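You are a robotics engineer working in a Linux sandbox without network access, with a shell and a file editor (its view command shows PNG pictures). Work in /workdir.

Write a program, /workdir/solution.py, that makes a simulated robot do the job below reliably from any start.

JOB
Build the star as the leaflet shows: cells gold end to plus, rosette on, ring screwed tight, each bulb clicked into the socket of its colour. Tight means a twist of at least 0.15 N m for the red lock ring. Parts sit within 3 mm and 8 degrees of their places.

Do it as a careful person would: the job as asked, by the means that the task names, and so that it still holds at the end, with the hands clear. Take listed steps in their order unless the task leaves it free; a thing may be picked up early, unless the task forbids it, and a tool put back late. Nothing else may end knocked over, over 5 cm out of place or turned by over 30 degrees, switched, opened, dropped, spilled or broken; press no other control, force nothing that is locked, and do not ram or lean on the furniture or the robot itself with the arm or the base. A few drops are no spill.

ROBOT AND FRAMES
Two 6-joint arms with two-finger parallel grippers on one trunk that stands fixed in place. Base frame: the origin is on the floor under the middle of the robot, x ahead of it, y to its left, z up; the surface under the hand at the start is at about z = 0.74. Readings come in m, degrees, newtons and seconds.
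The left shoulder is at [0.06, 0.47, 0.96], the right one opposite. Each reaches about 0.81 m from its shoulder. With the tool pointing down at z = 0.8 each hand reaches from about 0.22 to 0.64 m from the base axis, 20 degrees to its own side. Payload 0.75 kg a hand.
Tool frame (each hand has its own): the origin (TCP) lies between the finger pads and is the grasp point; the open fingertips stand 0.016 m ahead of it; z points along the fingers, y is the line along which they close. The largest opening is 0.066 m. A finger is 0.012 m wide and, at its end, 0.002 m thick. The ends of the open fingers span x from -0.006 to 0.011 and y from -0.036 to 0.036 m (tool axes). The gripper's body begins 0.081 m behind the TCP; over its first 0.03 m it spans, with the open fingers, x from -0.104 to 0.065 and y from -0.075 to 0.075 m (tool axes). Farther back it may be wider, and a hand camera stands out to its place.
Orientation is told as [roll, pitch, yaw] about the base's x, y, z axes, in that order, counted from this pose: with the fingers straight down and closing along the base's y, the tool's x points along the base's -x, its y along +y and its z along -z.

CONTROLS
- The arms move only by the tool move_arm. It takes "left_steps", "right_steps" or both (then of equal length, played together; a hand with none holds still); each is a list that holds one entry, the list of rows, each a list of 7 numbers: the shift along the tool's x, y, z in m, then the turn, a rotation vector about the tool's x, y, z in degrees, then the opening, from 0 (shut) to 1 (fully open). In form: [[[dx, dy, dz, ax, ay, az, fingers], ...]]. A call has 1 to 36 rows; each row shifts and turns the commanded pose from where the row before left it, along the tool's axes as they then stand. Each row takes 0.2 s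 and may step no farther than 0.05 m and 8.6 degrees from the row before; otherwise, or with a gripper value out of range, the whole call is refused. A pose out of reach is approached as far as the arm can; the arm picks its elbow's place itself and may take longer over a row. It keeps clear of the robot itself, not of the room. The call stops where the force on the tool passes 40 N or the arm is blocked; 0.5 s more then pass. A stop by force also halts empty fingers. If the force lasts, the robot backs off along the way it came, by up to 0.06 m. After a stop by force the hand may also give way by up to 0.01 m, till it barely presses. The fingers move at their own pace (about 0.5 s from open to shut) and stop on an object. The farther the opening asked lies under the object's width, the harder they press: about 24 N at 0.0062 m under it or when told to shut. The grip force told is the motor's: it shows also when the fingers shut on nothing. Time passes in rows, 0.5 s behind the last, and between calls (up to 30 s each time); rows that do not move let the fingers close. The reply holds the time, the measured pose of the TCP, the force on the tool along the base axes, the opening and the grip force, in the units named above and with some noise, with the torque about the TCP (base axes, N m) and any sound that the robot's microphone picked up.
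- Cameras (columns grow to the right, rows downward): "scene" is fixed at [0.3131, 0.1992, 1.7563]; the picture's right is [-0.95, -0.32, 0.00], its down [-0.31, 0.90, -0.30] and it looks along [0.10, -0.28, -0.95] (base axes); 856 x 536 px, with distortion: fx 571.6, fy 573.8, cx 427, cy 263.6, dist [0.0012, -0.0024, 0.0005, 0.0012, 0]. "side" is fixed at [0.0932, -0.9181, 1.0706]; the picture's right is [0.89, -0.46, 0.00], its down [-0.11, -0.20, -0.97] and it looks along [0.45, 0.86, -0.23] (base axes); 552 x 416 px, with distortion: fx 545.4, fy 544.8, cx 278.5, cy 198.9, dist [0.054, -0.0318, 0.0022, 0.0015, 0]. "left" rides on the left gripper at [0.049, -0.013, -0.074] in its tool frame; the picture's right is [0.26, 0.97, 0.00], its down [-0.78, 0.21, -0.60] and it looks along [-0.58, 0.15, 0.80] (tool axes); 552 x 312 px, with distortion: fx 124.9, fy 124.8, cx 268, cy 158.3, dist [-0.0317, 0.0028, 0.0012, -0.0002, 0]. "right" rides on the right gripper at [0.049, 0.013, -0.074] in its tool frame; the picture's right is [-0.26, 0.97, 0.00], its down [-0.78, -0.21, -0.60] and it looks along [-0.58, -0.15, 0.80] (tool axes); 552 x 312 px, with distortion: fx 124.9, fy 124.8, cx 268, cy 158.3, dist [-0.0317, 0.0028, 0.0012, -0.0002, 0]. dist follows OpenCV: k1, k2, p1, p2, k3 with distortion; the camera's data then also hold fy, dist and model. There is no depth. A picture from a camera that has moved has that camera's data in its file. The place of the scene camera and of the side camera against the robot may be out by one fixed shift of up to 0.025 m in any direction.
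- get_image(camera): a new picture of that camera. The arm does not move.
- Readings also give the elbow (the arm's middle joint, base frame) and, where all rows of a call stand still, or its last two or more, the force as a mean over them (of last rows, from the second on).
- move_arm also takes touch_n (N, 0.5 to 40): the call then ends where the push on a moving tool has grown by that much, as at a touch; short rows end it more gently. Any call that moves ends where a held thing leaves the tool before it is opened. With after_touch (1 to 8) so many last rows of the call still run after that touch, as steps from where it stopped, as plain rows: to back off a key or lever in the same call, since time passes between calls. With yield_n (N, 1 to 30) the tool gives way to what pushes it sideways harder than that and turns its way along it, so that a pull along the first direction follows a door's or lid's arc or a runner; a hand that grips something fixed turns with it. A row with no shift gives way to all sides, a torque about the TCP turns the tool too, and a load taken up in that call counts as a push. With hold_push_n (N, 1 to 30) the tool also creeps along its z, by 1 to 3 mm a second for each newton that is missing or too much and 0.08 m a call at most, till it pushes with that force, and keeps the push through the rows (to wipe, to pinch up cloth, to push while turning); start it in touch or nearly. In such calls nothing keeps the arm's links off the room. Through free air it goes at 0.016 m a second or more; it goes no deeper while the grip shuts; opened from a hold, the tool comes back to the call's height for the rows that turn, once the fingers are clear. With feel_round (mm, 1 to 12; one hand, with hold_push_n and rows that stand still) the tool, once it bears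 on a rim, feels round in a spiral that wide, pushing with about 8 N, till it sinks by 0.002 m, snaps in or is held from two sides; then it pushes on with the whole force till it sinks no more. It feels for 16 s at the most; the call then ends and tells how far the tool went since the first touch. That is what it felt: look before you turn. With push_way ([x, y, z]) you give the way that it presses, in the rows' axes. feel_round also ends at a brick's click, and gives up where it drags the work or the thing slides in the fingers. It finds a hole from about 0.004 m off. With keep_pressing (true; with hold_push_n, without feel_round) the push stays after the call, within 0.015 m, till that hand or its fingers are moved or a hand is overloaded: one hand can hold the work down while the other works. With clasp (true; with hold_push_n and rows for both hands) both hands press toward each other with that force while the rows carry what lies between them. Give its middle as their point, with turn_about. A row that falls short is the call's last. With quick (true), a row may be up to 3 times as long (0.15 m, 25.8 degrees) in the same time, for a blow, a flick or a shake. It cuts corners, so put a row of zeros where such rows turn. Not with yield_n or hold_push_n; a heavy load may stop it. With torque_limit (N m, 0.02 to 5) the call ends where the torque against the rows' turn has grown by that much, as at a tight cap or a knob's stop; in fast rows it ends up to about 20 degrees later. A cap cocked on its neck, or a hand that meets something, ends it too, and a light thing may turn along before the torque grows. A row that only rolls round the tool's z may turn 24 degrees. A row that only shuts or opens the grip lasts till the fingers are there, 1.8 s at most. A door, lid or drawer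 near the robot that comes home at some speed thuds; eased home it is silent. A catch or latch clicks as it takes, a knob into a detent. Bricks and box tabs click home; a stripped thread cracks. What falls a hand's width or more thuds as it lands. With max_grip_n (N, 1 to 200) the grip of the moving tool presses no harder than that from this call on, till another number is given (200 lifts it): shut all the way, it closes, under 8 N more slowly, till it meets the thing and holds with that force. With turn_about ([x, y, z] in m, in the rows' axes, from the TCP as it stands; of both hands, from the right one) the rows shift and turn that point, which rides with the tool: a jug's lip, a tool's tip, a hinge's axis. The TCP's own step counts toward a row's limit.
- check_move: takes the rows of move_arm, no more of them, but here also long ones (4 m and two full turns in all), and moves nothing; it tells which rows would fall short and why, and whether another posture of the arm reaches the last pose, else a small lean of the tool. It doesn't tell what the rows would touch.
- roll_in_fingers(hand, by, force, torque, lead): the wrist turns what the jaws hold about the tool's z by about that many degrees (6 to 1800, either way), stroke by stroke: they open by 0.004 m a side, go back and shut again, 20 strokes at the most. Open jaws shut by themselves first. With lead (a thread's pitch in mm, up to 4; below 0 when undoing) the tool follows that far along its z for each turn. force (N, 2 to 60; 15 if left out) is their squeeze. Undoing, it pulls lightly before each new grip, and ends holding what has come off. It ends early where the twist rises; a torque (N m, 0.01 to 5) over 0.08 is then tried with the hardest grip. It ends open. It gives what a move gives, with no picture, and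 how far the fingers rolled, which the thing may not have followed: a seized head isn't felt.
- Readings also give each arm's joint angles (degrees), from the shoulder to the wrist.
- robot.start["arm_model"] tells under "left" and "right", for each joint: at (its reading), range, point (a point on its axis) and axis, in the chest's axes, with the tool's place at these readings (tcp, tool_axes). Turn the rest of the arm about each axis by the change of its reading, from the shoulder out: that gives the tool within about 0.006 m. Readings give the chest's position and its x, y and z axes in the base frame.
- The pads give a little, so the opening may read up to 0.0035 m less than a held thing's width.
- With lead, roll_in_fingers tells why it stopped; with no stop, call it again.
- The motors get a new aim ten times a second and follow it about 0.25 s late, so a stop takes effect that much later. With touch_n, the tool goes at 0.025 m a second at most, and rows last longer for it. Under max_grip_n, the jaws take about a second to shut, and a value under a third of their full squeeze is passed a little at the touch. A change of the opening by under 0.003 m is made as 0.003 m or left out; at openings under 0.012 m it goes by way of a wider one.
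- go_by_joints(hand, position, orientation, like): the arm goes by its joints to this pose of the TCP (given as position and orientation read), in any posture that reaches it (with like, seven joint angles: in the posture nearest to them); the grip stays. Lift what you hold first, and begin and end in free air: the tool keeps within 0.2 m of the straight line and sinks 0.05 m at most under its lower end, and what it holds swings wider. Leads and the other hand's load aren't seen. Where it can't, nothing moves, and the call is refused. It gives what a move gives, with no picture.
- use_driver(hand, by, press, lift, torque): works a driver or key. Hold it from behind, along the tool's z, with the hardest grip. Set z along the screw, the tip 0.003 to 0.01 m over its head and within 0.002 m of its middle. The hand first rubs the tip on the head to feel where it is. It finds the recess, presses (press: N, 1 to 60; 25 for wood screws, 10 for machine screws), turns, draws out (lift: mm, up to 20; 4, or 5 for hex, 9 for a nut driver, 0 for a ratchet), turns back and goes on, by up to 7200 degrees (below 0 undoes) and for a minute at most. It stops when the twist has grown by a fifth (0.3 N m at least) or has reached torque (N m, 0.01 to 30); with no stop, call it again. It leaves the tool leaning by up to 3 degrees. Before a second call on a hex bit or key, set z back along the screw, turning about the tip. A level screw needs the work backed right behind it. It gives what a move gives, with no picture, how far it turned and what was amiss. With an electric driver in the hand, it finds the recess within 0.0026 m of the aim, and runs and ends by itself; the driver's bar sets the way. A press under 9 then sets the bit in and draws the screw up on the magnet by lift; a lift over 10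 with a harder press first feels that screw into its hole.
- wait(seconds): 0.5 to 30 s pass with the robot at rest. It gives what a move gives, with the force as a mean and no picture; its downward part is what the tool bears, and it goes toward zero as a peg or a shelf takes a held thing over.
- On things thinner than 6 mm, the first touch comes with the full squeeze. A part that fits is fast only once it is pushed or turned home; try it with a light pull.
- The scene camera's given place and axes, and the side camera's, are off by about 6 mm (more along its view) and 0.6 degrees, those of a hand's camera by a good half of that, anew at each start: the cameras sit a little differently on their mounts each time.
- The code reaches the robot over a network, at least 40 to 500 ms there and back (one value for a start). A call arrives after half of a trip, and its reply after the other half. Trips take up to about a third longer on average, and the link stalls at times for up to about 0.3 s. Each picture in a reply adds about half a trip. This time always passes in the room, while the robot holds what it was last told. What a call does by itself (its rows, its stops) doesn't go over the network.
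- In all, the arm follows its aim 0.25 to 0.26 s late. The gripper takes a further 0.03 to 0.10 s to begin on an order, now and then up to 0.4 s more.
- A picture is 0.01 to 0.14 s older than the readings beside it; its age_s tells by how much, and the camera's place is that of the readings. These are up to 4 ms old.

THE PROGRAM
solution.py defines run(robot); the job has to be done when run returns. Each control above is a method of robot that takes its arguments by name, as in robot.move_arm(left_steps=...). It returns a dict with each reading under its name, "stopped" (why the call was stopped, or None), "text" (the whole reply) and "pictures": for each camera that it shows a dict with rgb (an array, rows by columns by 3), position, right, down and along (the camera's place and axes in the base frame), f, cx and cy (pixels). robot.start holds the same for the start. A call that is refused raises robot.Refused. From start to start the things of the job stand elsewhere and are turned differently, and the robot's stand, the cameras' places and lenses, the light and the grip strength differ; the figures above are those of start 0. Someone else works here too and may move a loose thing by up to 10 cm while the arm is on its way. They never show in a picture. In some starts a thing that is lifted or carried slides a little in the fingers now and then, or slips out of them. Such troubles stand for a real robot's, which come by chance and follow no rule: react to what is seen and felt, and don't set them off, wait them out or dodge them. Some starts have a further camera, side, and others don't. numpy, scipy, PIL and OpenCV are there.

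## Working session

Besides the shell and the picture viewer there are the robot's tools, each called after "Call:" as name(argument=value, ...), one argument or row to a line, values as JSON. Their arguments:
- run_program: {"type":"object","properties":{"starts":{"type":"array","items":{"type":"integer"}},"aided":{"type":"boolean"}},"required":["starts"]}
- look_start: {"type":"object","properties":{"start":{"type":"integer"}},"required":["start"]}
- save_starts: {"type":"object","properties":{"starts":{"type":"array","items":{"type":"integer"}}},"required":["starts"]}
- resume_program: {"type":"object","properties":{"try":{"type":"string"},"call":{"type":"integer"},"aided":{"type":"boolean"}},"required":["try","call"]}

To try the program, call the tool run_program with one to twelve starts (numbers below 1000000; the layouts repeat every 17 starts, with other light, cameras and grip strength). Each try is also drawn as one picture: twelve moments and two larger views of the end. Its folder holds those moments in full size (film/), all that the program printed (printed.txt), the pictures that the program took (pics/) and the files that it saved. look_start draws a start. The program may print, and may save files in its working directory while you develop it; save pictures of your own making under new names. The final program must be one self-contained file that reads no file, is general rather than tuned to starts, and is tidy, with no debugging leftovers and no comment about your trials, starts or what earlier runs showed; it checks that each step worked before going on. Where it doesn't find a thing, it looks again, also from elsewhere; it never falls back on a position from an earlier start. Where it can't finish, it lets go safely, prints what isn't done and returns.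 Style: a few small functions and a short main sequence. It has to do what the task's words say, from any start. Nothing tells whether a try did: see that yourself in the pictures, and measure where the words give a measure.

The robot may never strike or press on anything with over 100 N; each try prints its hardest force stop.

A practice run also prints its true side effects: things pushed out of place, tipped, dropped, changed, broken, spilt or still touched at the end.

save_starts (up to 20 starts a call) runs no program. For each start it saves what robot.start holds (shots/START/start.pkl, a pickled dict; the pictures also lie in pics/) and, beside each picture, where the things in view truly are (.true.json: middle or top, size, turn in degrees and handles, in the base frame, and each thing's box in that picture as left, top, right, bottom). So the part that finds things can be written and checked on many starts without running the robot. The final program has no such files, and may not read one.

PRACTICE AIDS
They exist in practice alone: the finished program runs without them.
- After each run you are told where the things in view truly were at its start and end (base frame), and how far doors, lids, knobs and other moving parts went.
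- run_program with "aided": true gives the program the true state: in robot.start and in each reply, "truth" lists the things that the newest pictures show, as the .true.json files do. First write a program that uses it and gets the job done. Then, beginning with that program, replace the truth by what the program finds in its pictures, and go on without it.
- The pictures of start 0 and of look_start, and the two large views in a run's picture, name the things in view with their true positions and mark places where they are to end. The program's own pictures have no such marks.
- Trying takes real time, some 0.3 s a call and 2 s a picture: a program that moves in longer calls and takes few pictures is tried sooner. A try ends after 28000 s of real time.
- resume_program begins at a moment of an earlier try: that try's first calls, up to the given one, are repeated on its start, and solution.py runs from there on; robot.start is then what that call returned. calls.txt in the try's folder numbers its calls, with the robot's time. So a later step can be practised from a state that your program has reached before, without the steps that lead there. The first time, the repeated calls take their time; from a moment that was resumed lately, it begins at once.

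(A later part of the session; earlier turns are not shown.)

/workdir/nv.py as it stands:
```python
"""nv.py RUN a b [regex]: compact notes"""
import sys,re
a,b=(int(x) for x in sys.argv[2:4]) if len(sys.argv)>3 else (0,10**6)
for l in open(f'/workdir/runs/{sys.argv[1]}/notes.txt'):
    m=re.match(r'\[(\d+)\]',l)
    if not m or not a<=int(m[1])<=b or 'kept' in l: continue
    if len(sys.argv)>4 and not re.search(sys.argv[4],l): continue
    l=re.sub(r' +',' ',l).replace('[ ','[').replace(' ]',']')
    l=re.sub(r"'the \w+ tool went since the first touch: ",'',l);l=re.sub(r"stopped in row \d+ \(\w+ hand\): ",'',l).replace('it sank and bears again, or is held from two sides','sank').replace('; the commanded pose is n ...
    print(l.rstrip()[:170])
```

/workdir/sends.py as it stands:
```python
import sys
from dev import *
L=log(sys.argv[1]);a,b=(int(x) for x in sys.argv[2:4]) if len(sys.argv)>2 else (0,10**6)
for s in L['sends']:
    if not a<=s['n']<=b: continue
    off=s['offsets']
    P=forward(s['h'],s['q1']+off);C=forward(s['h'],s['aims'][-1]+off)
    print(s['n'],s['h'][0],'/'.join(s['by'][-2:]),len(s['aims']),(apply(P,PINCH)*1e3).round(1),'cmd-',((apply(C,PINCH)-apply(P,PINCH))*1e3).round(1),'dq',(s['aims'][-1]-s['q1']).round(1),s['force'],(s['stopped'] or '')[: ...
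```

```bash
cd /workdir; cp -r src src_old5; python3 mv.py runs/../036_start{4,5,6,7,8,9} 2>&1 | tail -8; for i in 4 5 6 7 8 9; do python3 mv.py 036_start$i; done; python3 nv.py 036_start5 290 380
```

```text
Traceback (most recent call last):
  File "/workdir/mv.py", line 4, in <module>
    L=pickle.load(open(f'runs/{run}/log.pkl','rb'));base=L.get('base',0)
                  ~~~~^^^^^^^^^^^^^^^^^^^^^^^^^^^^
FileNotFoundError: [Errno 2] No such file or directory: 'runs/runs/../036_start4/log.pkl'
036_start4 87-95 star frame 6mm (at cell)
036_start5 
036_start6 167-177 star frame 10mm (at rosette); 178-188 star frame 9mm (at rosette); 189-199 star frame 10mm (at rosette); 580-588 star frame 7mm (at orange bulb)
036_start7 422-430 star frame 8mm (at white bulb); 516-524 star frame 19mm (at orange bulb); 678-689 blue bulb 123mm (at blue bulb)
036_start8 
036_start9 193-203 star frame 10mm (at rosette); 204-214 star frame 11mm (at rosette); 215-225 star frame 8mm (at rosette); 360-368 yellow bulb 3mm (at white bulb)
[291] close white bulb 0.4 0.94 [0.2 -0.7 -1.1 -1.3 0.9 0.]
[291] carry 0.2 [490. -480. 751.5]
[293] close white bulb 0.55 0.98 [-0.3 -0.1 -1.1 2.3 0.9 -0.]
[300] plan white bulb 3.7
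[300] grip white bulb right (180, 45, -10) 0.023 3.0
[303] close white bulb 0.38 0.9 [1.8 -3.9 2.2 -0.3 8. -0.]
[306] down [1.8 -3.9 2.2 -0.3 8. -0.] [-1.1 -0.5 -0.3]
[309] close white bulb 0.11 0.75 [1.9 -0.9 1.1 -0.9 -1.3 -0.]
[309] carry 0.9 [402.8 32.1 823.3]
[311] close white bulb 0.25 0.89 [2.6 -0.2 -2.8 -2.2 6.3 0.]
[311] hover [-1.4 2. 0.1 -0. -0. -0.]
[311] carry 1.2 [401.5 30.1 823.4]
[313] close white bulb 0.22 0.79 [0.7 0.4 -1.7 -0.9 1.1 0.]
[313] hover [0.2 -0.2 0.6 0. -0. -0.]
[315] over [-0.1 -1.3 12.3] 0.3
[316] in [0.5 1.5 9.4] 0.8
[318] felt [0.3 -1.1 0.7] 4.1
[319] TROUBLE the right hand was the held thing left the tool
[326] plan white bulb 10.6
[326] detour 5.8
[326] grip white bulb right (18, 15, -10) 0.023 4.1
[330] close white bulb 0.15 0.48 [-0.8 0.2 -4.3 -4.3 -3.6 -0.]
[330] TROUBLE the white bulb is not where it was
[337] plan white bulb 10.7
[337] detour 5.8
[337] grip white bulb right (198, -30, 0) 0.023 4.5
[341] close white bulb 0.11 0.55 [-0.1 0.2 -6.5 3. -1.9 0.]
[341] TROUBLE the white bulb is not where it was
[348] plan white bulb 10.9
[348] detour 5.6
[348] grip white bulb right (18, 30, 0) 0.023 4.1
[352] close white bulb 0.12 0.5 [0.7 -0.4 -5.8 3. 1.8 0.]
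[352] TROUBLE the white bulb is not where it was
[359] plan white bulb 10.6
[359] detour 5.9
[359] grip white bulb right (198, -30, 0) 0.023 4.7
[363] close white bulb 0.17 0.56 [0.1 -0.4 5.2 1.5 -3. 0.]
[363] TROUBLE the white bulb is not where it was
[370] plan white bulb 10.4
[370] detour 5.9
[370] grip white bulb right (180, -30, -10) 0.023 2.8
[374] close white bulb 0.14 0.58 [1.8 1.6 -5.4 -9.5 -2. 0.]
[374] TROUBLE the white bulb is not where it was
```

```bash
cd /workdir && python3 nv.py 036_start4 0 1000
```

```text
[0] ===== 1 get_ready t 0.0 0.0
[32] ===== 2 slide_star t 55.2 96.7
[33] slide [504. -18.5 -2.2] [405. -5. -0.6] []
[33] grip star frame right (20, 25, 0) 0.026 1.2
[39] down [0.1 -0.3 0.4 -0. -0. 0.] [-0.5 -0.6 -1.7]
[74] slid [4.6 -1.4 -0.1 0. 0. -0.3]
[74] cal 24 rms [0.35 0.52 0.48 0.1 0.09 0.08] max [0.8 1. 1.1 0.2 0.2 0.2] z 740.0 [array([-0.5, 0.1, -0.3, -0.7, -1.7, 0.6]), array([-1. , -0.2, 0.4, 0.3, 1.4, 2.1])]
[74] ===== 3 install cell t 189.4 231.0
[75] plan cell 2.7
[75] grip cell left (180, 0, 0) 0.014 2.0
[78] close cell 0.57 0.74 [1.4 1.1 0. -0.1 -0.4 -0.]
[81] down [2.2 1.1 -0.4 -0.2 -0.2 -0.] [0.3 0. -0.1]
[84] close cell 0.46 0.8 [4.4 -1.2 -4.5 1. 4.2 0.]
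[84] carry 1.2 [410.2 33.5 764.]
[87] close cell 0.5 0.85 [-1.8 0.2 1.6 -0.9 -1.9 0.]
[87] hover [-0.8 -0.2 -0.3 -0. 0. -0.1]
[89] over [0.3 0.4 9.8] 0.2
[90] in [1.8 -1. 5.3] 0.6
[91] pressed [-0.1 1.5 -0.8] 0.7 False [1.9, -5.2, 12.4]
[93] carry 0.7 [409.9 33.5 764.9]
[95] close cell 0.35 0.87 [-1.9 0.2 0.2 0.4 -10.2 -0.1]
[95] hover [-1.3 5.4 -0.8 0.4 0.1 0.]
[95] carry 1.2 [409.1 39. 765.]
[97] close cell 0.5 0.94 [-2.1 0.6 2.2 -1.5 -1.8 0.]
[97] hover [-0. -0.2 -0.1 -0.2 -0.1 -0.1]
[99] over [0.4 0.8 9.9] 0.2
[100] in [1.7 0. 2.1] 0.5
[101] pressed [2. 0.6 -1.3] 3.1 True [-3.1, -6.7, 22.4]
[105] close cell 0.61 0.81 [2. -0.3 -2. 2.9 5.7 0.1]
[105] seat [2. -0.3 -2. 2.9 5.7 0.1] True
[105] ===== 4 install cell t 291.7 231.0
[108] plan cell 5.2
[108] grip cell left (180, -30, 0) 0.014 3.1
[111] close cell 0.43 0.81 [0.8 -1.6 -0.3 -1.3 -0. 0.]
[114] down [0.8 -1.6 -0.3 -1.3 -0. 0.] [0.1 0.1 -0.1]
[117] close cell 0.52 0.91 [1.2 -0.2 0.7 -1.4 -0.9 -0.]
[117] carry 1.9 [408.3 -41.1 764.9]
[119] close cell 0.69 0.91 [-1.7 0.1 0.4 -0.3 -3.4 0.]
[119] hover [0.3 0.4 -0.1 0.1 -0. -0.1]
[121] over [-0.3 -1.2 9.9] 0.1
[122] in [1.3 -0.8 4.2] 0.4
[123] pressed [-5.9 1.5 -4.6] 5.4 True [11.3, -3.7, 15.8]
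[127] close cell 0.65 0.89 [-1.4 1.7 -5.7 1.5 3.5 -0.]
[127] seat [-1.4 1.7 -5.7 1.5 3.5 -0.] True
[127] ===== 5 install rosette t 344.3 231.0
[130] plan rosette 2.0
[130] grip rosette left (340, 25, 0) 0.0446 1.7
[133] close rosette 0.85 0.99 [-1.6 -0.5 0.2 -0.1 0.3 -0.]
[136] down [-1.6 -0.5 0.2 -0.1 0.3 -0.] [-0.1 0.7 -0.2]
[139] close rosette 0.55 0.79 [-0.2 -0.1 -0.1 -0.2 -0.8 0.]
[139] carry 0.2 [405.1 0.4 776.8]
[141] close rosette 0.42 0.81 [0.1 0. 0.4 0.2 0.5 0.]
[141] hover False
[144] over [-0.5 -0.9 27.7] 0.2
[145] in [-0.3 -0.8 1.1] 0.1
[146] pressed [-1.4 0. 0.1] 1.6 False [7.8, -6.9, 13.6]
[150] close rosette 0.76 0.79 [-0.9 0.3 -0.3 -0.2 -0.2 -0.]
[150] seat [-1. 0.2 -0.4 0.2 -0.3 -0.] True
[150] ===== 6 install ring t 396.1 231.0
[152] plan ring 1.0
[152] grip ring left (0, 0, 0) 0.0404 1.0
[155] close ring 0.72 0.89 [-0.8 -2.4 -0.8 0.1 -0.4 -0.]
[158] down [-0.8 -2.4 -0.8 0.1 -0.4 -0.] [0.2 0.4 0.1]
[161] close ring 0.83 0.98 [0.2 0. 1.4 0.7 -1. 0.]
[161] carry 0.0 [405.4 -0.2 789.9]
[163] close ring 0.59 0.94 [0.5 0.1 -0.8 -0.1 -0.3 0.]
[163] hover [0.5 0.4 -0.1 -0.1 0.1 -0.1]
[165] over [-0.2 -0.3 16.4] 0.1
[166] in [1. -0.5 7.9] 0.1
[167] pressed [0.9 -0.2 8.1] 0.2 False [0.3, -0.7, 12.6]
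[171] close ring 0.75 0.97 [0.1 0.3 -1.2 1.2 -0.5 -0.]
[171] seat [0.1 0.3 -1.2 1.2 -0.5 -0.] True
[171] ===== 7 tighten t 439.3 231.0
[177] close ring 0.75 0.98 [0.3 -0.4 5.6 0. 0. -0.]
[181] ring 9.6 [0.2 0.1 31.7] 32.8
[183] stroke [0.5 -0.2 29.5] 134.0 0.04 []
[190] close ring 0.8 0.95 [0.2 -0.2 3.6 0. 0. -0.]
[194] ring 7.6 [0.2 -0.6 28.] 32.8
[196] stroke [0.6 -0.5 25.7] 135.0 0.06 []
[203] close ring 0.81 0.97 [0.1 -0.1 1.2 0. 0. -0.]
[207] ring 5.2 [-0. -0.5 26.5] 33.0
[209] stroke [0.5 -1.6 23.7] 134.0 0.01 []
[216] close ring 0.86 0.94 [0.5 -0.1 -1.6 0. 0. -0.]
[220] ring 2.4 [0.9 -0.1 25.3] 33.3
[222] stroke [0.4 0. 23.] 134.0 0.05 []
[229] close ring 0.88 0.95 [0. -0.1 -3.7 0. -0. -0.]
[233] ring 0.3 [0. 0.1 23.6] 33.3
[235] stroke [0.5 0.2 23.5] -117.0 -0.39 ['the torque grew by the amount asked']
[238] twists [0.42 0.51] [403.3 -3.2 813.5] [8.0, 8.6, 9.5] []
[241] ===== 8 install white bulb t 446.9 602.5
[243] plan white bulb 2.9
[243] grip white bulb right (0, -35, 0) 0.023 1.5
[246] close white bulb 0.92 0.98 [-1. 3.4 1.7 -0.3 -1.7 -0.]
[249] down [-1. 3.4 1.7 -0.3 -1.7 -0.] [-1.3 0. -1.]
[252] close white bulb 0.52 0.92 [-2.2 0.1 0.1 0. -1.2 -0.]
[252] carry 1.3 [402.3 -3.8 825.]
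[254] close white bulb 0.33 0.97 [0.9 -0.1 -0.3 -0.2 1. -0.]
[254] hover [-0.2 0.6 0.4 -0. -0. -0.]
[256] over [-0.7 -0.8 13.1] 0.3
[257] in [0.8 -0.6 0.5] 0.0
[258] pressed [1.8 -4.8 -1.5] 4.2 True [4.2, 11.6, 19.1]
[262] close white bulb 0.44 0.89 [-0.3 -2.8 0.7 -1.5 0.1 -0.]
[262] seat [-0.3 -2.8 0.7 -1.5 0.1 -0.] True
[262] ===== 9 install red bulb t 446.9 647.5
[264] plan red bulb 3.8
[264] grip red bulb right (0, -35, -10) 0.023 2.3
[267] close red bulb 0.88 0.98 [-0.6 2.3 -0.4 -1.4 0.2 -0.]
[270] down [-0.6 2.3 -0.4 -1.4 0.2 -0.] [-0.8 -0.6 -0.2]
[273] close red bulb 0.72 0.94 [-0.1 -0.1 -0.2 -0.7 -0. 0.]
[273] carry 1.5 [405.4 107.4 790.6]
[275] close red bulb 0.48 0.98 [-0.4 0.1 0.1 -0.4 0.2 -0.]
[275] hover [-1.8 -0.1 0.8 0.1 -0.1 0.4]
[277] over [-0.5 -0.6 12.] 0.5
[278] in [0.6 -0.7 1.1] 0.3
[279] pressed [-3.3 -1.3 -1.7] 4.5 True [8.9, 13.4, 14.0]
[283] close red bulb 0.6 0.81 [1.1 -0.3 -1.5 -1.8 4.9 0.]
[283] seat [1.1 -0.3 -1.5 -1.8 4.9 0.] True
[283] ===== 10 install orange bulb t 446.9 690.7
[285] plan orange bulb 2.9
[285] grip orange bulb right (0, -35, 0) 0.023 1.5
[288] close orange bulb 0.86 1.0 [-1.1 1.1 -0.2 -1.1 -0.5 -0.]
[291] down [-1.1 1.1 -0.2 -1.1 -0.5 -0.] [-0.9 -0.3 -0.8]
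[294] close orange bulb 0.56 0.95 [-1. -0.1 0.1 -0.1 1.2 -0.]
[294] carry 1.5 [509.4 24.9 790.8]
[296] close orange bulb 0.27 1.0 [0.2 0.1 0. 0.2 -1.1 0.]
[296] hover [-1.4 0.9 0.8 -0. -0. -0.2]
[298] over [-0.4 -0.9 13.] 0.4
[299] in [0. -0.1 0.7] 0.1
[300] pressed [1.3 -3.2 -2.1] 4.7 True [15.8, 17.2, 12.0]
[304] close orange bulb 0.61 0.89 [-0.1 0.2 -1.3 -5.7 1.2 -0.]
[304] seat [-0.1 0.2 -1.3 -5.7 1.2 -0.] True
[304] ===== 11 install yellow bulb t 446.9 736.1
[306] plan yellow bulb 3.7
[306] grip yellow bulb right (0, -35, 10) 0.023 2.3
[309] close yellow bulb 0.86 0.95 [-0.6 0.4 1.1 -1.4 -7.7 0.]
[312] down [-0.6 0.4 1.1 -1.4 -7.7 0.] [-1.1 -0.8 -0.4]
[315] close yellow bulb 0.69 0.97 [-2. -0.5 -0.1 -1.1 3.4 0.]
[315] carry 1.2 [293.7 30.3 791.3]
[317] close yellow bulb 0.45 0.98 [0. 0.1 0. -0.2 -2.2 0.]
[317] hover [-1.9 -1. 0. 0. -0.1 0.5]
[319] over [-0.3 -1.1 12.3] 0.4
[320] in [0.4 0.2 1.5] 0.1
[321] pressed [1.1 -3.2 -2.] 3.4 True [5.3, 14.0, 17.0]
[325] close yellow bulb 0.82 0.89 [-1.2 -2.2 -0.6 -2.5 -0.3 -0.]
[325] seat [-1.2 -2.2 -0.6 -2.5 -0.3 -0.] True
[325] ===== 12 install blue bulb t 446.9 780.9
[327] plan blue bulb 11.2
[327] detour 4.7
[327] grip blue bulb right (180, 0, -10) 0.023 1.6
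[330] close blue bulb 0.82 0.95 [-0.5 0.5 -1.3 1.1 -1.4 -0.]
[333] down [-0.5 0.5 -1.3 1.1 -1.4 -0.] [-0.6 0.5 -0.5]
[336] close blue bulb 0.73 1.0 [-0.1 0. 0.4 -0.3 1. -0.]
[336] carry 0.1 [370. -200. 751.5]
[338] close blue bulb 0.8 0.98 [0.4 0.1 -0.3 0.1 0.7 0.]
[345] plan blue bulb 3.6
[345] grip blue bulb right (0, -40, -10) 0.023 2.8
[348] close blue bulb 0.81 0.94 [-2.5 -1.7 0.8 2.6 -2.5 -0.]
[351] down [-2.5 -1.7 0.8 2.6 -2.5 -0.] [-0.5 -0.5 -0.6]
[354] close blue bulb 0.77 0.97 [1.8 -0.1 -0.6 1.7 1.5 0.]
[354] carry 0.8 [464.2 -101.7 790.9]
[357] close blue bulb 0.6 0.95 [-0.1 -0. 0.1 -0.2 0.5 -0.]
[357] hover [-0. 1.4 -0.1 -0.1 -0.1 -0.3]
[359] over [-0.6 -0.1 12.6] 0.3
[360] in [0.2 -1. 0.4] 0.2
[361] pressed [0.5 -4.8 -1.4] 3.6 True [10.7, 12.8, 15.1]
[365] close blue bulb 0.63 0.92 [-0.8 -0.4 -1. -5.6 1.3 0.]
[365] seat [-0.8 -0.4 -1. -5.6 1.3 0.] True
[365] ===== 13 install green bulb t 446.9 874.2
[367] plan green bulb 3.9
[367] grip green bulb right (0, -35, 10) 0.023 2.4
[370] close green bulb 0.88 0.92 [-0.1 -2.2 -3.4 1.1 -2.1 -0.]
[373] down [-0.1 -2.2 -3.4 1.1 -2.1 -0.] [-1.2 -0.2 -1.2]
[376] close green bulb 0.61 0.97 [-0.3 -0.1 -0.8 -0.4 3.5 0.]
[376] carry 1.5 [330.3 -100.1 790.9]
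[378] close green bulb 0.34 0.95 [0.2 0. 0. -0.1 -0.8 0.]
[378] hover [-0.2 0. 0.4 0. -0. 0.1]
[380] over [-0.4 -1.5 12.3] 0.5
[381] in [0.3 -0.1 0.4] 0.1
[382] pressed [2.1 -3.7 -2.7] 4.1 True [2.1, 15.5, 23.6]
[386] close green bulb 0.58 0.89 [-1. -2.3 -0.2 -2.4 -2.3 -0.]
[386] seat [-1. -2.3 -0.2 -2.4 -2.3 -0.] True
```

```bash
cd /workdir && python3 nv.py 036_start6 150 215; python3 nv.py 036_start9 180 240; python3 sends.py 036_start6 160 200
```

```text
[153] close cell 0.7 0.93 [0.4 -2.3 0.4 -1.4 -0.4 0.]
[153] seat [0.4 -2.3 0.4 -1.4 -0.4 0.] True
[153] ===== 5 install rosette t 385.8 347.7
[155] plan rosette 1.5
[155] grip rosette left (340, 25, 0) 0.0446 1.3
[158] close rosette 0.92 1.0 [-2.3 0.4 -0.6 -0.5 0.4 -0.]
[161] down [-2.3 0.4 -0.6 -0.5 0.4 -0.] [-0.2 -0.2 -0.9]
[164] close rosette 0.56 0.81 [0.2 0. 0.6 -0.4 -0.7 -0.]
[164] carry 0.2 [407.8 8.1 776.]
[166] close rosette 0.49 0.82 [0.1 0.1 -0.1 -0.1 -0.2 -0.]
[166] hover False
[169] over [-0.2 0.2 27.7] 0.1
[170] in [0.4 -4.7 17.3] 1.0
[172] felt [0.4 4.2 17.2] 2.9
[173] pressed [0.2 4.9 16.9] 3.1 False [-1.5, -2.2, 12.8]
[175] carry 0.2 [407.7 8.1 776.]
[177] close rosette 0.1 0.51 [2.2 0.8 -5.1 0.6 -0.7 0.]
[177] hover False
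[180] over [0.8 -1.4 32.5] 0.5
[181] in [-1.9 -4.9 16.] 0.8
[183] felt [-1.9 4. 16.8] 3.9
[184] pressed [-1.9 4.6 15.9] 3.8 False [9.2, -13.2, 14.2]
[186] carry 0.2 [407.8 18. 776.1]
[188] close rosette 0.08 0.46 [1.5 -1.1 -1.5 -2.8 -4.8 -0.]
[188] hover False
[191] over [0.1 -2.7 32.3] 0.5
[192] in [-2. -5.3 16.2] 0.9
[194] felt [-1. 5.1 16.6] 3.0
[195] pressed [-1.3 5.2 16.] 3.6 False [7.4, -11.9, 11.7]
[197] TROUBLE the rosette did not go into its seat
[197] carry 0.2 [664.4 253.2 739.9]
[199] close rosette 0.08 0.4 [2.3 1.1 -3.9 -1.5 0.5 0.]
[209] plan rosette 1.5
[209] grip rosette left (340, 25, 0) 0.0446 1.3
[212] close rosette 0.94 1.0 [-2.3 0.3 0. -0. 0. 0.]
[215] down [-2.3 0.3 0. -0. 0. 0.] [-0.4 -0.3 -0.3]
[181] plan rosette 1.2
[181] grip rosette left (0, 15, 0) 0.0446 1.1
[184] close rosette 0.87 0.99 [-2.7 -0.7 -1.9 -0.4 0.2 0.]
[187] down [-2.7 -0.7 -1.9 -0.4 0.2 0.] [-0.1 -0.7 0.8]
[190] close rosette 0.67 0.9 [0. 0.1 0.7 -0.4 -0.6 0.]
[190] carry 0.1 [403. 30. 775.3]
[192] close rosette 0.62 0.83 [0.1 0. -0.2 0.4 0.1 0.]
[192] hover False
[195] over [-0.1 -0.6 27.6] 0.2
[196] in [4.8 0.9 18.4] 0.8
[198] felt [-4.4 5.7 18.6] 3.0
[199] pressed [-4.7 5.8 18.] 3.3 False [9.0, -9.5, 13.3]
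[201] carry 0.1 [403.2 30. 775.3]
[203] close rosette 0.11 0.6 [3.5 -2. 2.3 -5.2 5.2 0.]
[203] hover False
[206] over [3.6 -0.5 31.3] 0.8
[207] in [4.3 1.2 17.7] 0.7
[209] felt [-4.8 5.3 18.3] 2.9
[210] pressed [-4.8 5.4 17.9] 2.9 False [2.4, 0.5, 12.3]
[212] carry 0.1 [393.6 34.9 775.3]
[214] close rosette 0.1 0.61 [-0. -1.3 -3.5 0.5 -0.7 -0.]
[214] hover False
[217] over [3.8 0.9 29.8] 0.6
[218] in [4.1 1.7 17.4] 0.8
[220] felt [-2.8 4.3 17.8] 2.8
[221] pressed [-2.8 4.3 17.5] 2.9 False [1.7, 3.3, 11.9]
[223] TROUBLE the rosette did not go into its seat
[223] carry 0.1 [663.6 375.1 738.7]
[225] close rosette 0.1 0.56 [-1.7 -0.1 3.6 -1.6 3.5 -0.]
[235] plan rosette 1.2
[235] grip rosette left (0, 15, 0) 0.0446 1.1
[238] close rosette 0.87 0.98 [-2.5 -1.4 -0.2 0. 0. -0.]
160 l grip/descend 1 [664.2 252.9 756.7] cmd- [ 6.  -3.4 10.3] dq [-0.2 -0.5 -0.7  0.3 -0.4 -0.4] [-17.8, 6.3, 4.3]  1.2
161 l grip/fingers 1 [664.7 252.7 756.8] cmd- [ 5.5 -3.2 10.2] dq [-0.2 -0.5 -0.6  0.2 -0.3 -0.4] [-11.6, 3.6, 3.2]  1.8
162 l line/follow 5 [664.8 252.8 789.2] cmd- [10.6 -3.9 41.4] dq [-0.  -3.5 -0.1  0.1 -0.4 -0.2] [-0.6, 0.6, -7.7]  2.1
164 l travel/follow 19 [406.6   6.9 843.2] cmd- [ 1.  -1.1  2.4] dq [ 0.1 -0.2  0.2 -0.6 -0.4  0.4] [1.9, -2.3, 4.9]  5.8
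167 l push_home/descend 1 [408.4   8.4 829.2] cmd- [ 1.7 -0.7  3.5] dq [ 0.1 -0.4  0.3 -0.3 -0.5  0.1] [2.7, -2.7, 3.8]  3.0
168 l push_home/descend 1 [407.3   8.3 820. ] cmd- [ 0.2 -2.5  3.7] dq [-0.1 -0.3 -0.1 -0.2 -0.2  0.4] [3.1, -1.9, 3.2]  1.2
169 l install/push_home 1 [407.8   3.6 809.6] cmd- [  2.4   4.  -14. ] dq [ 0.2  1.1  0.6  0.2 -1.5  0.6] [-6.0, 6.8, 20.6]  1.3
170 l push_home/feel_round 3 [407.8  12.9 809.3] cmd- [  2.4  -5.2 -13.6] dq [-0.3  3.7 -5.   2.1  3.5 -1.7] [-19.3, 17.0, 18.7]  17.1
171 l push_home/feel_round 1 [407.5  12.9 809.5] cmd- [ 4.6 -4.4 17.1] dq [ 0.  -1.5 -0.3 -0.2 -0.3  0.4] [-5.6, 5.7, 1.9]  1.3
172 l bear/follow 8 [407.1  13.4 809.2] cmd- [ -2.1  10.2 -13.3] dq [0.4 0.8 0.6 1.  0.8 0.3] [-1.5, -2.2, 12.8]  2.6
173 l install/push_home 1 [406.8  13.1 809.3] cmd- [ 4.5 -4.2 17.2] dq [ 0.1 -1.5 -0.3 -0.3 -0.1  0.3] [-4.8, 5.0, -1.6]  1.3
174 l line/follow 3 [406.   13.7 826.6] cmd- [ 7.1 -7.1 34.4] dq [ 0.  -2.9 -1.   0.1  0.3 -0.4] [-1.3, 0.7, -7.5]  1.5
175 l line/follow 6 [408.    9.4 839.9] cmd- [ 3.6 -2.4  9.5] dq [ 0.2 -0.5 -0.8 -0.2  0.3  0.1] [-14.6, 14.3, -1.0]  2.2
178 l push_home/descend 1 [408.3  19.  827. ] cmd- [ 5.3 -4.8 30.6] dq [ 0.1 -3.1  0.2 -0.4 -0.3  0.1] [15.8, -15.8, -3.5]  2.8
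179 l push_home/descend 1 [408.3  16.9 824.8] cmd- [ 0.6 -0.  -1.2] dq [-0.   0.   0.2  0.1 -0.4 -0.1] [-1.9, -0.1, 6.8]  1.2
180 l install/push_home 1 [405.6  13.4 808.4] cmd- [  3.3   3.4 -12.9] dq [ 0.3  1.   0.5  0.2 -1.5  0.5] [-2.3, 4.9, 21.0]  1.5
181 l push_home/feel_round 3 [405.6  23.  808.9] cmd- [  3.4  -6.3 -13.4] dq [-0.9  4.3 -6.5  3.7  3.8 -4.2] [-6.7, 6.5, 1.1] stopped in row 3 (left hand): it sank an 9.4
182 l push_home/feel_round 1 [405.4  23.  809.1] cmd- [ 4.5 -4.  16.7] dq [ 0.1 -1.5 -0.3 -0.2 -0.1  0.2] [-7.4, 6.4, -1.4]  1.2
183 l bear/follow 8 [405.2  23.4 808.2] cmd- [  1.   12.8 -13.6] dq [ 0.5  0.8  0.7  1.8  0.5 -0.1] [9.2, -13.2, 14.2]  2.6
184 l install/push_home 1 [405.2  23.1 808.4] cmd- [ 4.4 -3.9 16.8] dq [ 0.  -1.5 -0.4  0.1  0.   0.2] [-2.4, 1.3, 0.1]  1.3
185 l line/follow 4 [404.4  23.6 826.3] cmd- [ 7.2 -6.5 33.2] dq [ 0.1 -2.8 -1.  -0.1  0.4 -0.1] [-1.7, 1.3, -8.3]  1.8
186 l line/follow 3 [407.6  18.5 841.6] cmd- [ 1.5 -3.7  7.6] dq [-0.1 -0.5 -0.5 -0.1 -0.1 -0.1] [-12.8, 13.6, -0.3]  1.6
189 l push_home/descend 1 [409.8  27.8 827.7] cmd- [ 4.9 -4.4 29.2] dq [ 0.1 -3.1  0.3 -0.3 -0.4  0.2] [15.9, -13.9, -3.7]  2.8
190 l push_home/descend 1 [408.6  24.6 824.7] cmd- [ 0.   0.3 -1.2] dq [-0.   0.   0.2  0.  -0.3  0.2] [1.6, -2.7, 6.8]  1.2
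191 l install/push_home 1 [406.7  22.1 808.6] cmd- [  4.6   4.7 -13.2] dq [ 0.5  1.1  0.5  0.3 -1.5  0.4] [-5.7, 4.4, 19.2]  1.2
192 l push_home/feel_round 3 [407.1  32.8 808.8] cmd- [  4.1  -5.9 -13.3] dq [-0.1  4.4 -6.1  1.4  4.2 -1.1] [-2.8, 2.7, 3.5] stopped in row 3 (left hand): it sank an 16.7
193 l push_home/feel_round 1 [407.1  32.8 809. ] cmd- [ 4.4 -4.1 16.3] dq [-0.  -1.5 -0.3 -0.  -0.1  0. ] [-0.8, 0.1, 1.8]  1.3
194 l bear/follow 8 [406.6  32.8 808.4] cmd- [ -0.2  12.1 -12.9] dq [ 0.5  0.8  0.7  1.7  0.6 -0.1] [7.4, -11.9, 11.7]  2.6
195 l install/push_home 1 [406.4  32.6 808.4] cmd- [ 4.5 -4.  16.5] dq [ 0.  -1.5 -0.4 -0.  -0.   0. ] [0.0, 0.5, 0.6]  1.2
196 l line/follow 4 [406.   33.1 825.9] cmd- [ 6.9 -6.5 32.9] dq [ 0.1 -2.9 -0.9 -0.1  0.5 -0. ] [-1.5, 1.0, -6.7]  1.8
197 l travel/follow 23 [663.8 255.9 785.1] cmd- [ 3.4 -2.2  5.9] dq [-0.1 -0.1 -0.9 -0.   0.2 -0.2] [-0.1, 1.2, 4.9]  5.6
199 l lay_down/descend 1 [665.3 253.4 769.1] cmd- [ 4.5 -4.2  6.5] dq [-0.2 -0.1 -0.8  0.1 -0.4 -0.3] [-18.1, 6.8, 5.5]  2.1
200 l lay_down/descend 1 [665.9 252.9 760.1] cmd- [ 2.  -3.1  3. ] dq [-0.2 -0.  -0.3  0.  -0.3 -0.2] [-6.8, 3.4, 5.0]  1.1
```

```bash
cd /workdir && python3 nv.py 036_start7 385 720 'TROUBLE|====|grip|over|in |felt|pressed|seat'
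```

```text
[387] over [-0.2 -0. 12.8] 0.0
[388] in [-0.2 0.1 0.1] 0.1
[389] pressed [5.1 -9.5 -11.7] 6.8 False [1.7, 16.6, 23.1]
[393] hover False
[396] over [0.3 -0.3 13.3] 0.2
[397] in [-0.3 -0. -0.2] 0.2
[398] TROUBLE the right hand was the force on the tool passed its limit at 40 N (the readings are from after the stop)
[411] grip white bulb right (0, -15, 0) 0.023 1.1
[422] hover [0.4 2.4 0.1 0. -0.1 -0.]
[424] over [0. -0.6 12.2] 0.3
[425] in [0.4 -0.7 1.] 0.1
[426] pressed [4.3 -13.5 -12.1] 8.1 True [13.5, 18.2, 23.1]
[430] seat [4.9 -7.1 0.8 0.5 0.5 0.1] False
[430] ===== 9 install red bulb t 781.2 951.9
[432] grip red bulb right (0, -35, 0) 0.023 1.5
[443] hover [-1. 3.5 1.3 -0. -0.1 0.3]
[445] over [-0.3 -0.6 12.7] 0.4
[446] in [0.2 -0. -0.2] 0.1
[447] pressed [3.2 -4.1 -3.2] 6.9 True [17.7, 24.3, 16.9]
[451] seat [0.5 -0.4 -0.5 -1.9 -2.6 0.] True
[451] ===== 10 install yellow bulb t 781.2 991.9
[453] grip yellow bulb right (0, -45, 0) 0.023 2.9
[465] hover [-2.7 -0.3 1.3 0. -0.1 0.8]
[467] over [0.4 0.2 13.6] 0.4
[468] in [0. -0.2 0.1] 0.4
[469] pressed [-4.6 0.1 -2.3] 6.2 True [11.0, 19.0, 16.5]
[473] seat [1.3 0.9 -1.9 -3.4 1. 0.] True
[473] ===== 11 install orange bulb t 781.2 1037.1
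[475] grip orange bulb right (180, 0, 0) 0.023 1.1
[493] grip orange bulb right (180, 45, 0) 0.023 2.0
[504] hover False
[507] over [0.4 0.1 13.9] 0.2
[508] in [0.7 1.1 12.3] 0.8
[510] felt [-6.6 2.2 9.4] 2.4
[511] pressed [-13. 1.6 0.4] 4.5 False [-2.7, 13.5, 18.0]
[515] hover False
[518] over [-1.3 -0. 12.3] 0.3
[519] in [-0.4 -0.9 -1.3] 0.2
[520] pressed [0.4 -18.4 -22.2] 9.1 False [-0.5, 12.1, 11.9]
[524] hover False
[527] hover False
[530] over [0.8 0.3 13.4] 0.2
[531] in [1.1 -0.8 -0.2] 0.2
[532] pressed [7.6 -32.6 -29.7] 11.4 False [14.2, 17.3, 19.2]
[534] TROUBLE the orange bulb did not go into its seat
[546] grip orange bulb right (180, 45, 0) 0.023 1.8
[557] hover False
[560] hover False
[563] hover False
[566] over [-1.5 -1. 12.] 0.6
[567] in [-0.3 1. 11.9] 0.8
[569] felt [5.3 -8.1 10.4] 4.2
[570] pressed [5.1 -43. -25.2] 6.7 False [0.3, -0.6, 5.5]
[574] hover False
[577] over [0.3 -1. 12.6] 0.2
[578] in [-0.4 -0.9 -1.3] 0.3
[579] pressed [6.2 -29.9 -28.4] 9.4 False [-3.0, 4.0, 13.8]
[583] hover False
[586] over [0.9 -0.8 12.7] 0.2
[587] in [0.5 -0.5 -0.6] 0.2
[588] pressed [6.4 -30.3 -28.8] 11.1 False [11.3, 16.7, 21.7]
[590] TROUBLE the orange bulb did not go into its seat
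[603] grip orange bulb right (0, -30, 10) 0.023 2.2
[614] hover [-0.2 2.8 0.1 0.1 0. -0.7]
[616] over [-0.7 -1. 11.9] 0.4
[617] in [-0.2 0.6 0.8] 0.2
[618] pressed [2.7 -4.3 -3.5] 6.3 True [7.6, 14.6, 22.1]
[622] seat [1.1 -1.8 -0.1 -1.2 -1.1 0.] True
[622] ===== 12 install green bulb t 781.2 1321.5
[624] grip green bulb right (0, -30, -10) 0.023 2.4
[636] hover [-0.4 1.7 2.1 0.2 -0.1 0.5]
[638] over [-1.2 -1.4 12.] 0.4
[639] in [0.1 0.3 0.4] 0.2
[640] pressed [2.2 -7.9 -7.3] 4.9 True [5.9, 16.1, 17.6]
[644] seat [0.1 -3.5 -1.6 -0.2 0.1 0.] True
[644] ===== 13 install blue bulb t 781.2 1366.5
[646] grip blue bulb right (180, 45, 0) 0.023 1.8
[657] hover False
[660] over [-0.7 -0.4 13.8] 0.3
[661] in [1.5 0.6 13.4] 0.4
[663] felt [24. -37.1 -16.5] 11.0
[664] pressed [34.5 -53.7 -30.] 8.8 False [4.8, 5.4, 13.8]
[668] hover False
[671] over [0.9 -0.1 13.1] 0.2
[672] in [0.4 0.1 -0.4] 0.1
[673] pressed [9.3 -11.5 -11.4] 5.7 False [-10.7, 1.6, 28.5]
[677] hover False
[680] over [0.9 0.4 13.8] 0.2
[681] in [0.6 -0.2 -0.3] 0.1
[682] pressed [7.8 -15.1 -15.8] 6.8 False [-2.6, 11.7, 29.6]
[684] TROUBLE the blue bulb did not go into its seat
[689] grip blue bulb right (0, -40, 0) 0.023 1.6
[701] hover [0.5 0.4 1.1 0. -0.1 -0.2]
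[703] over [0.5 0.5 13.4] 0.2
[704] in [-0.6 -0.5 0.] 0.2
[705] pressed [2.2 -1. -4.1] 3.7 True [3.6, 15.8, 25.7]
[709] seat [-0.2 -1.3 -0.7 4.5 -4.3 0.] True
```

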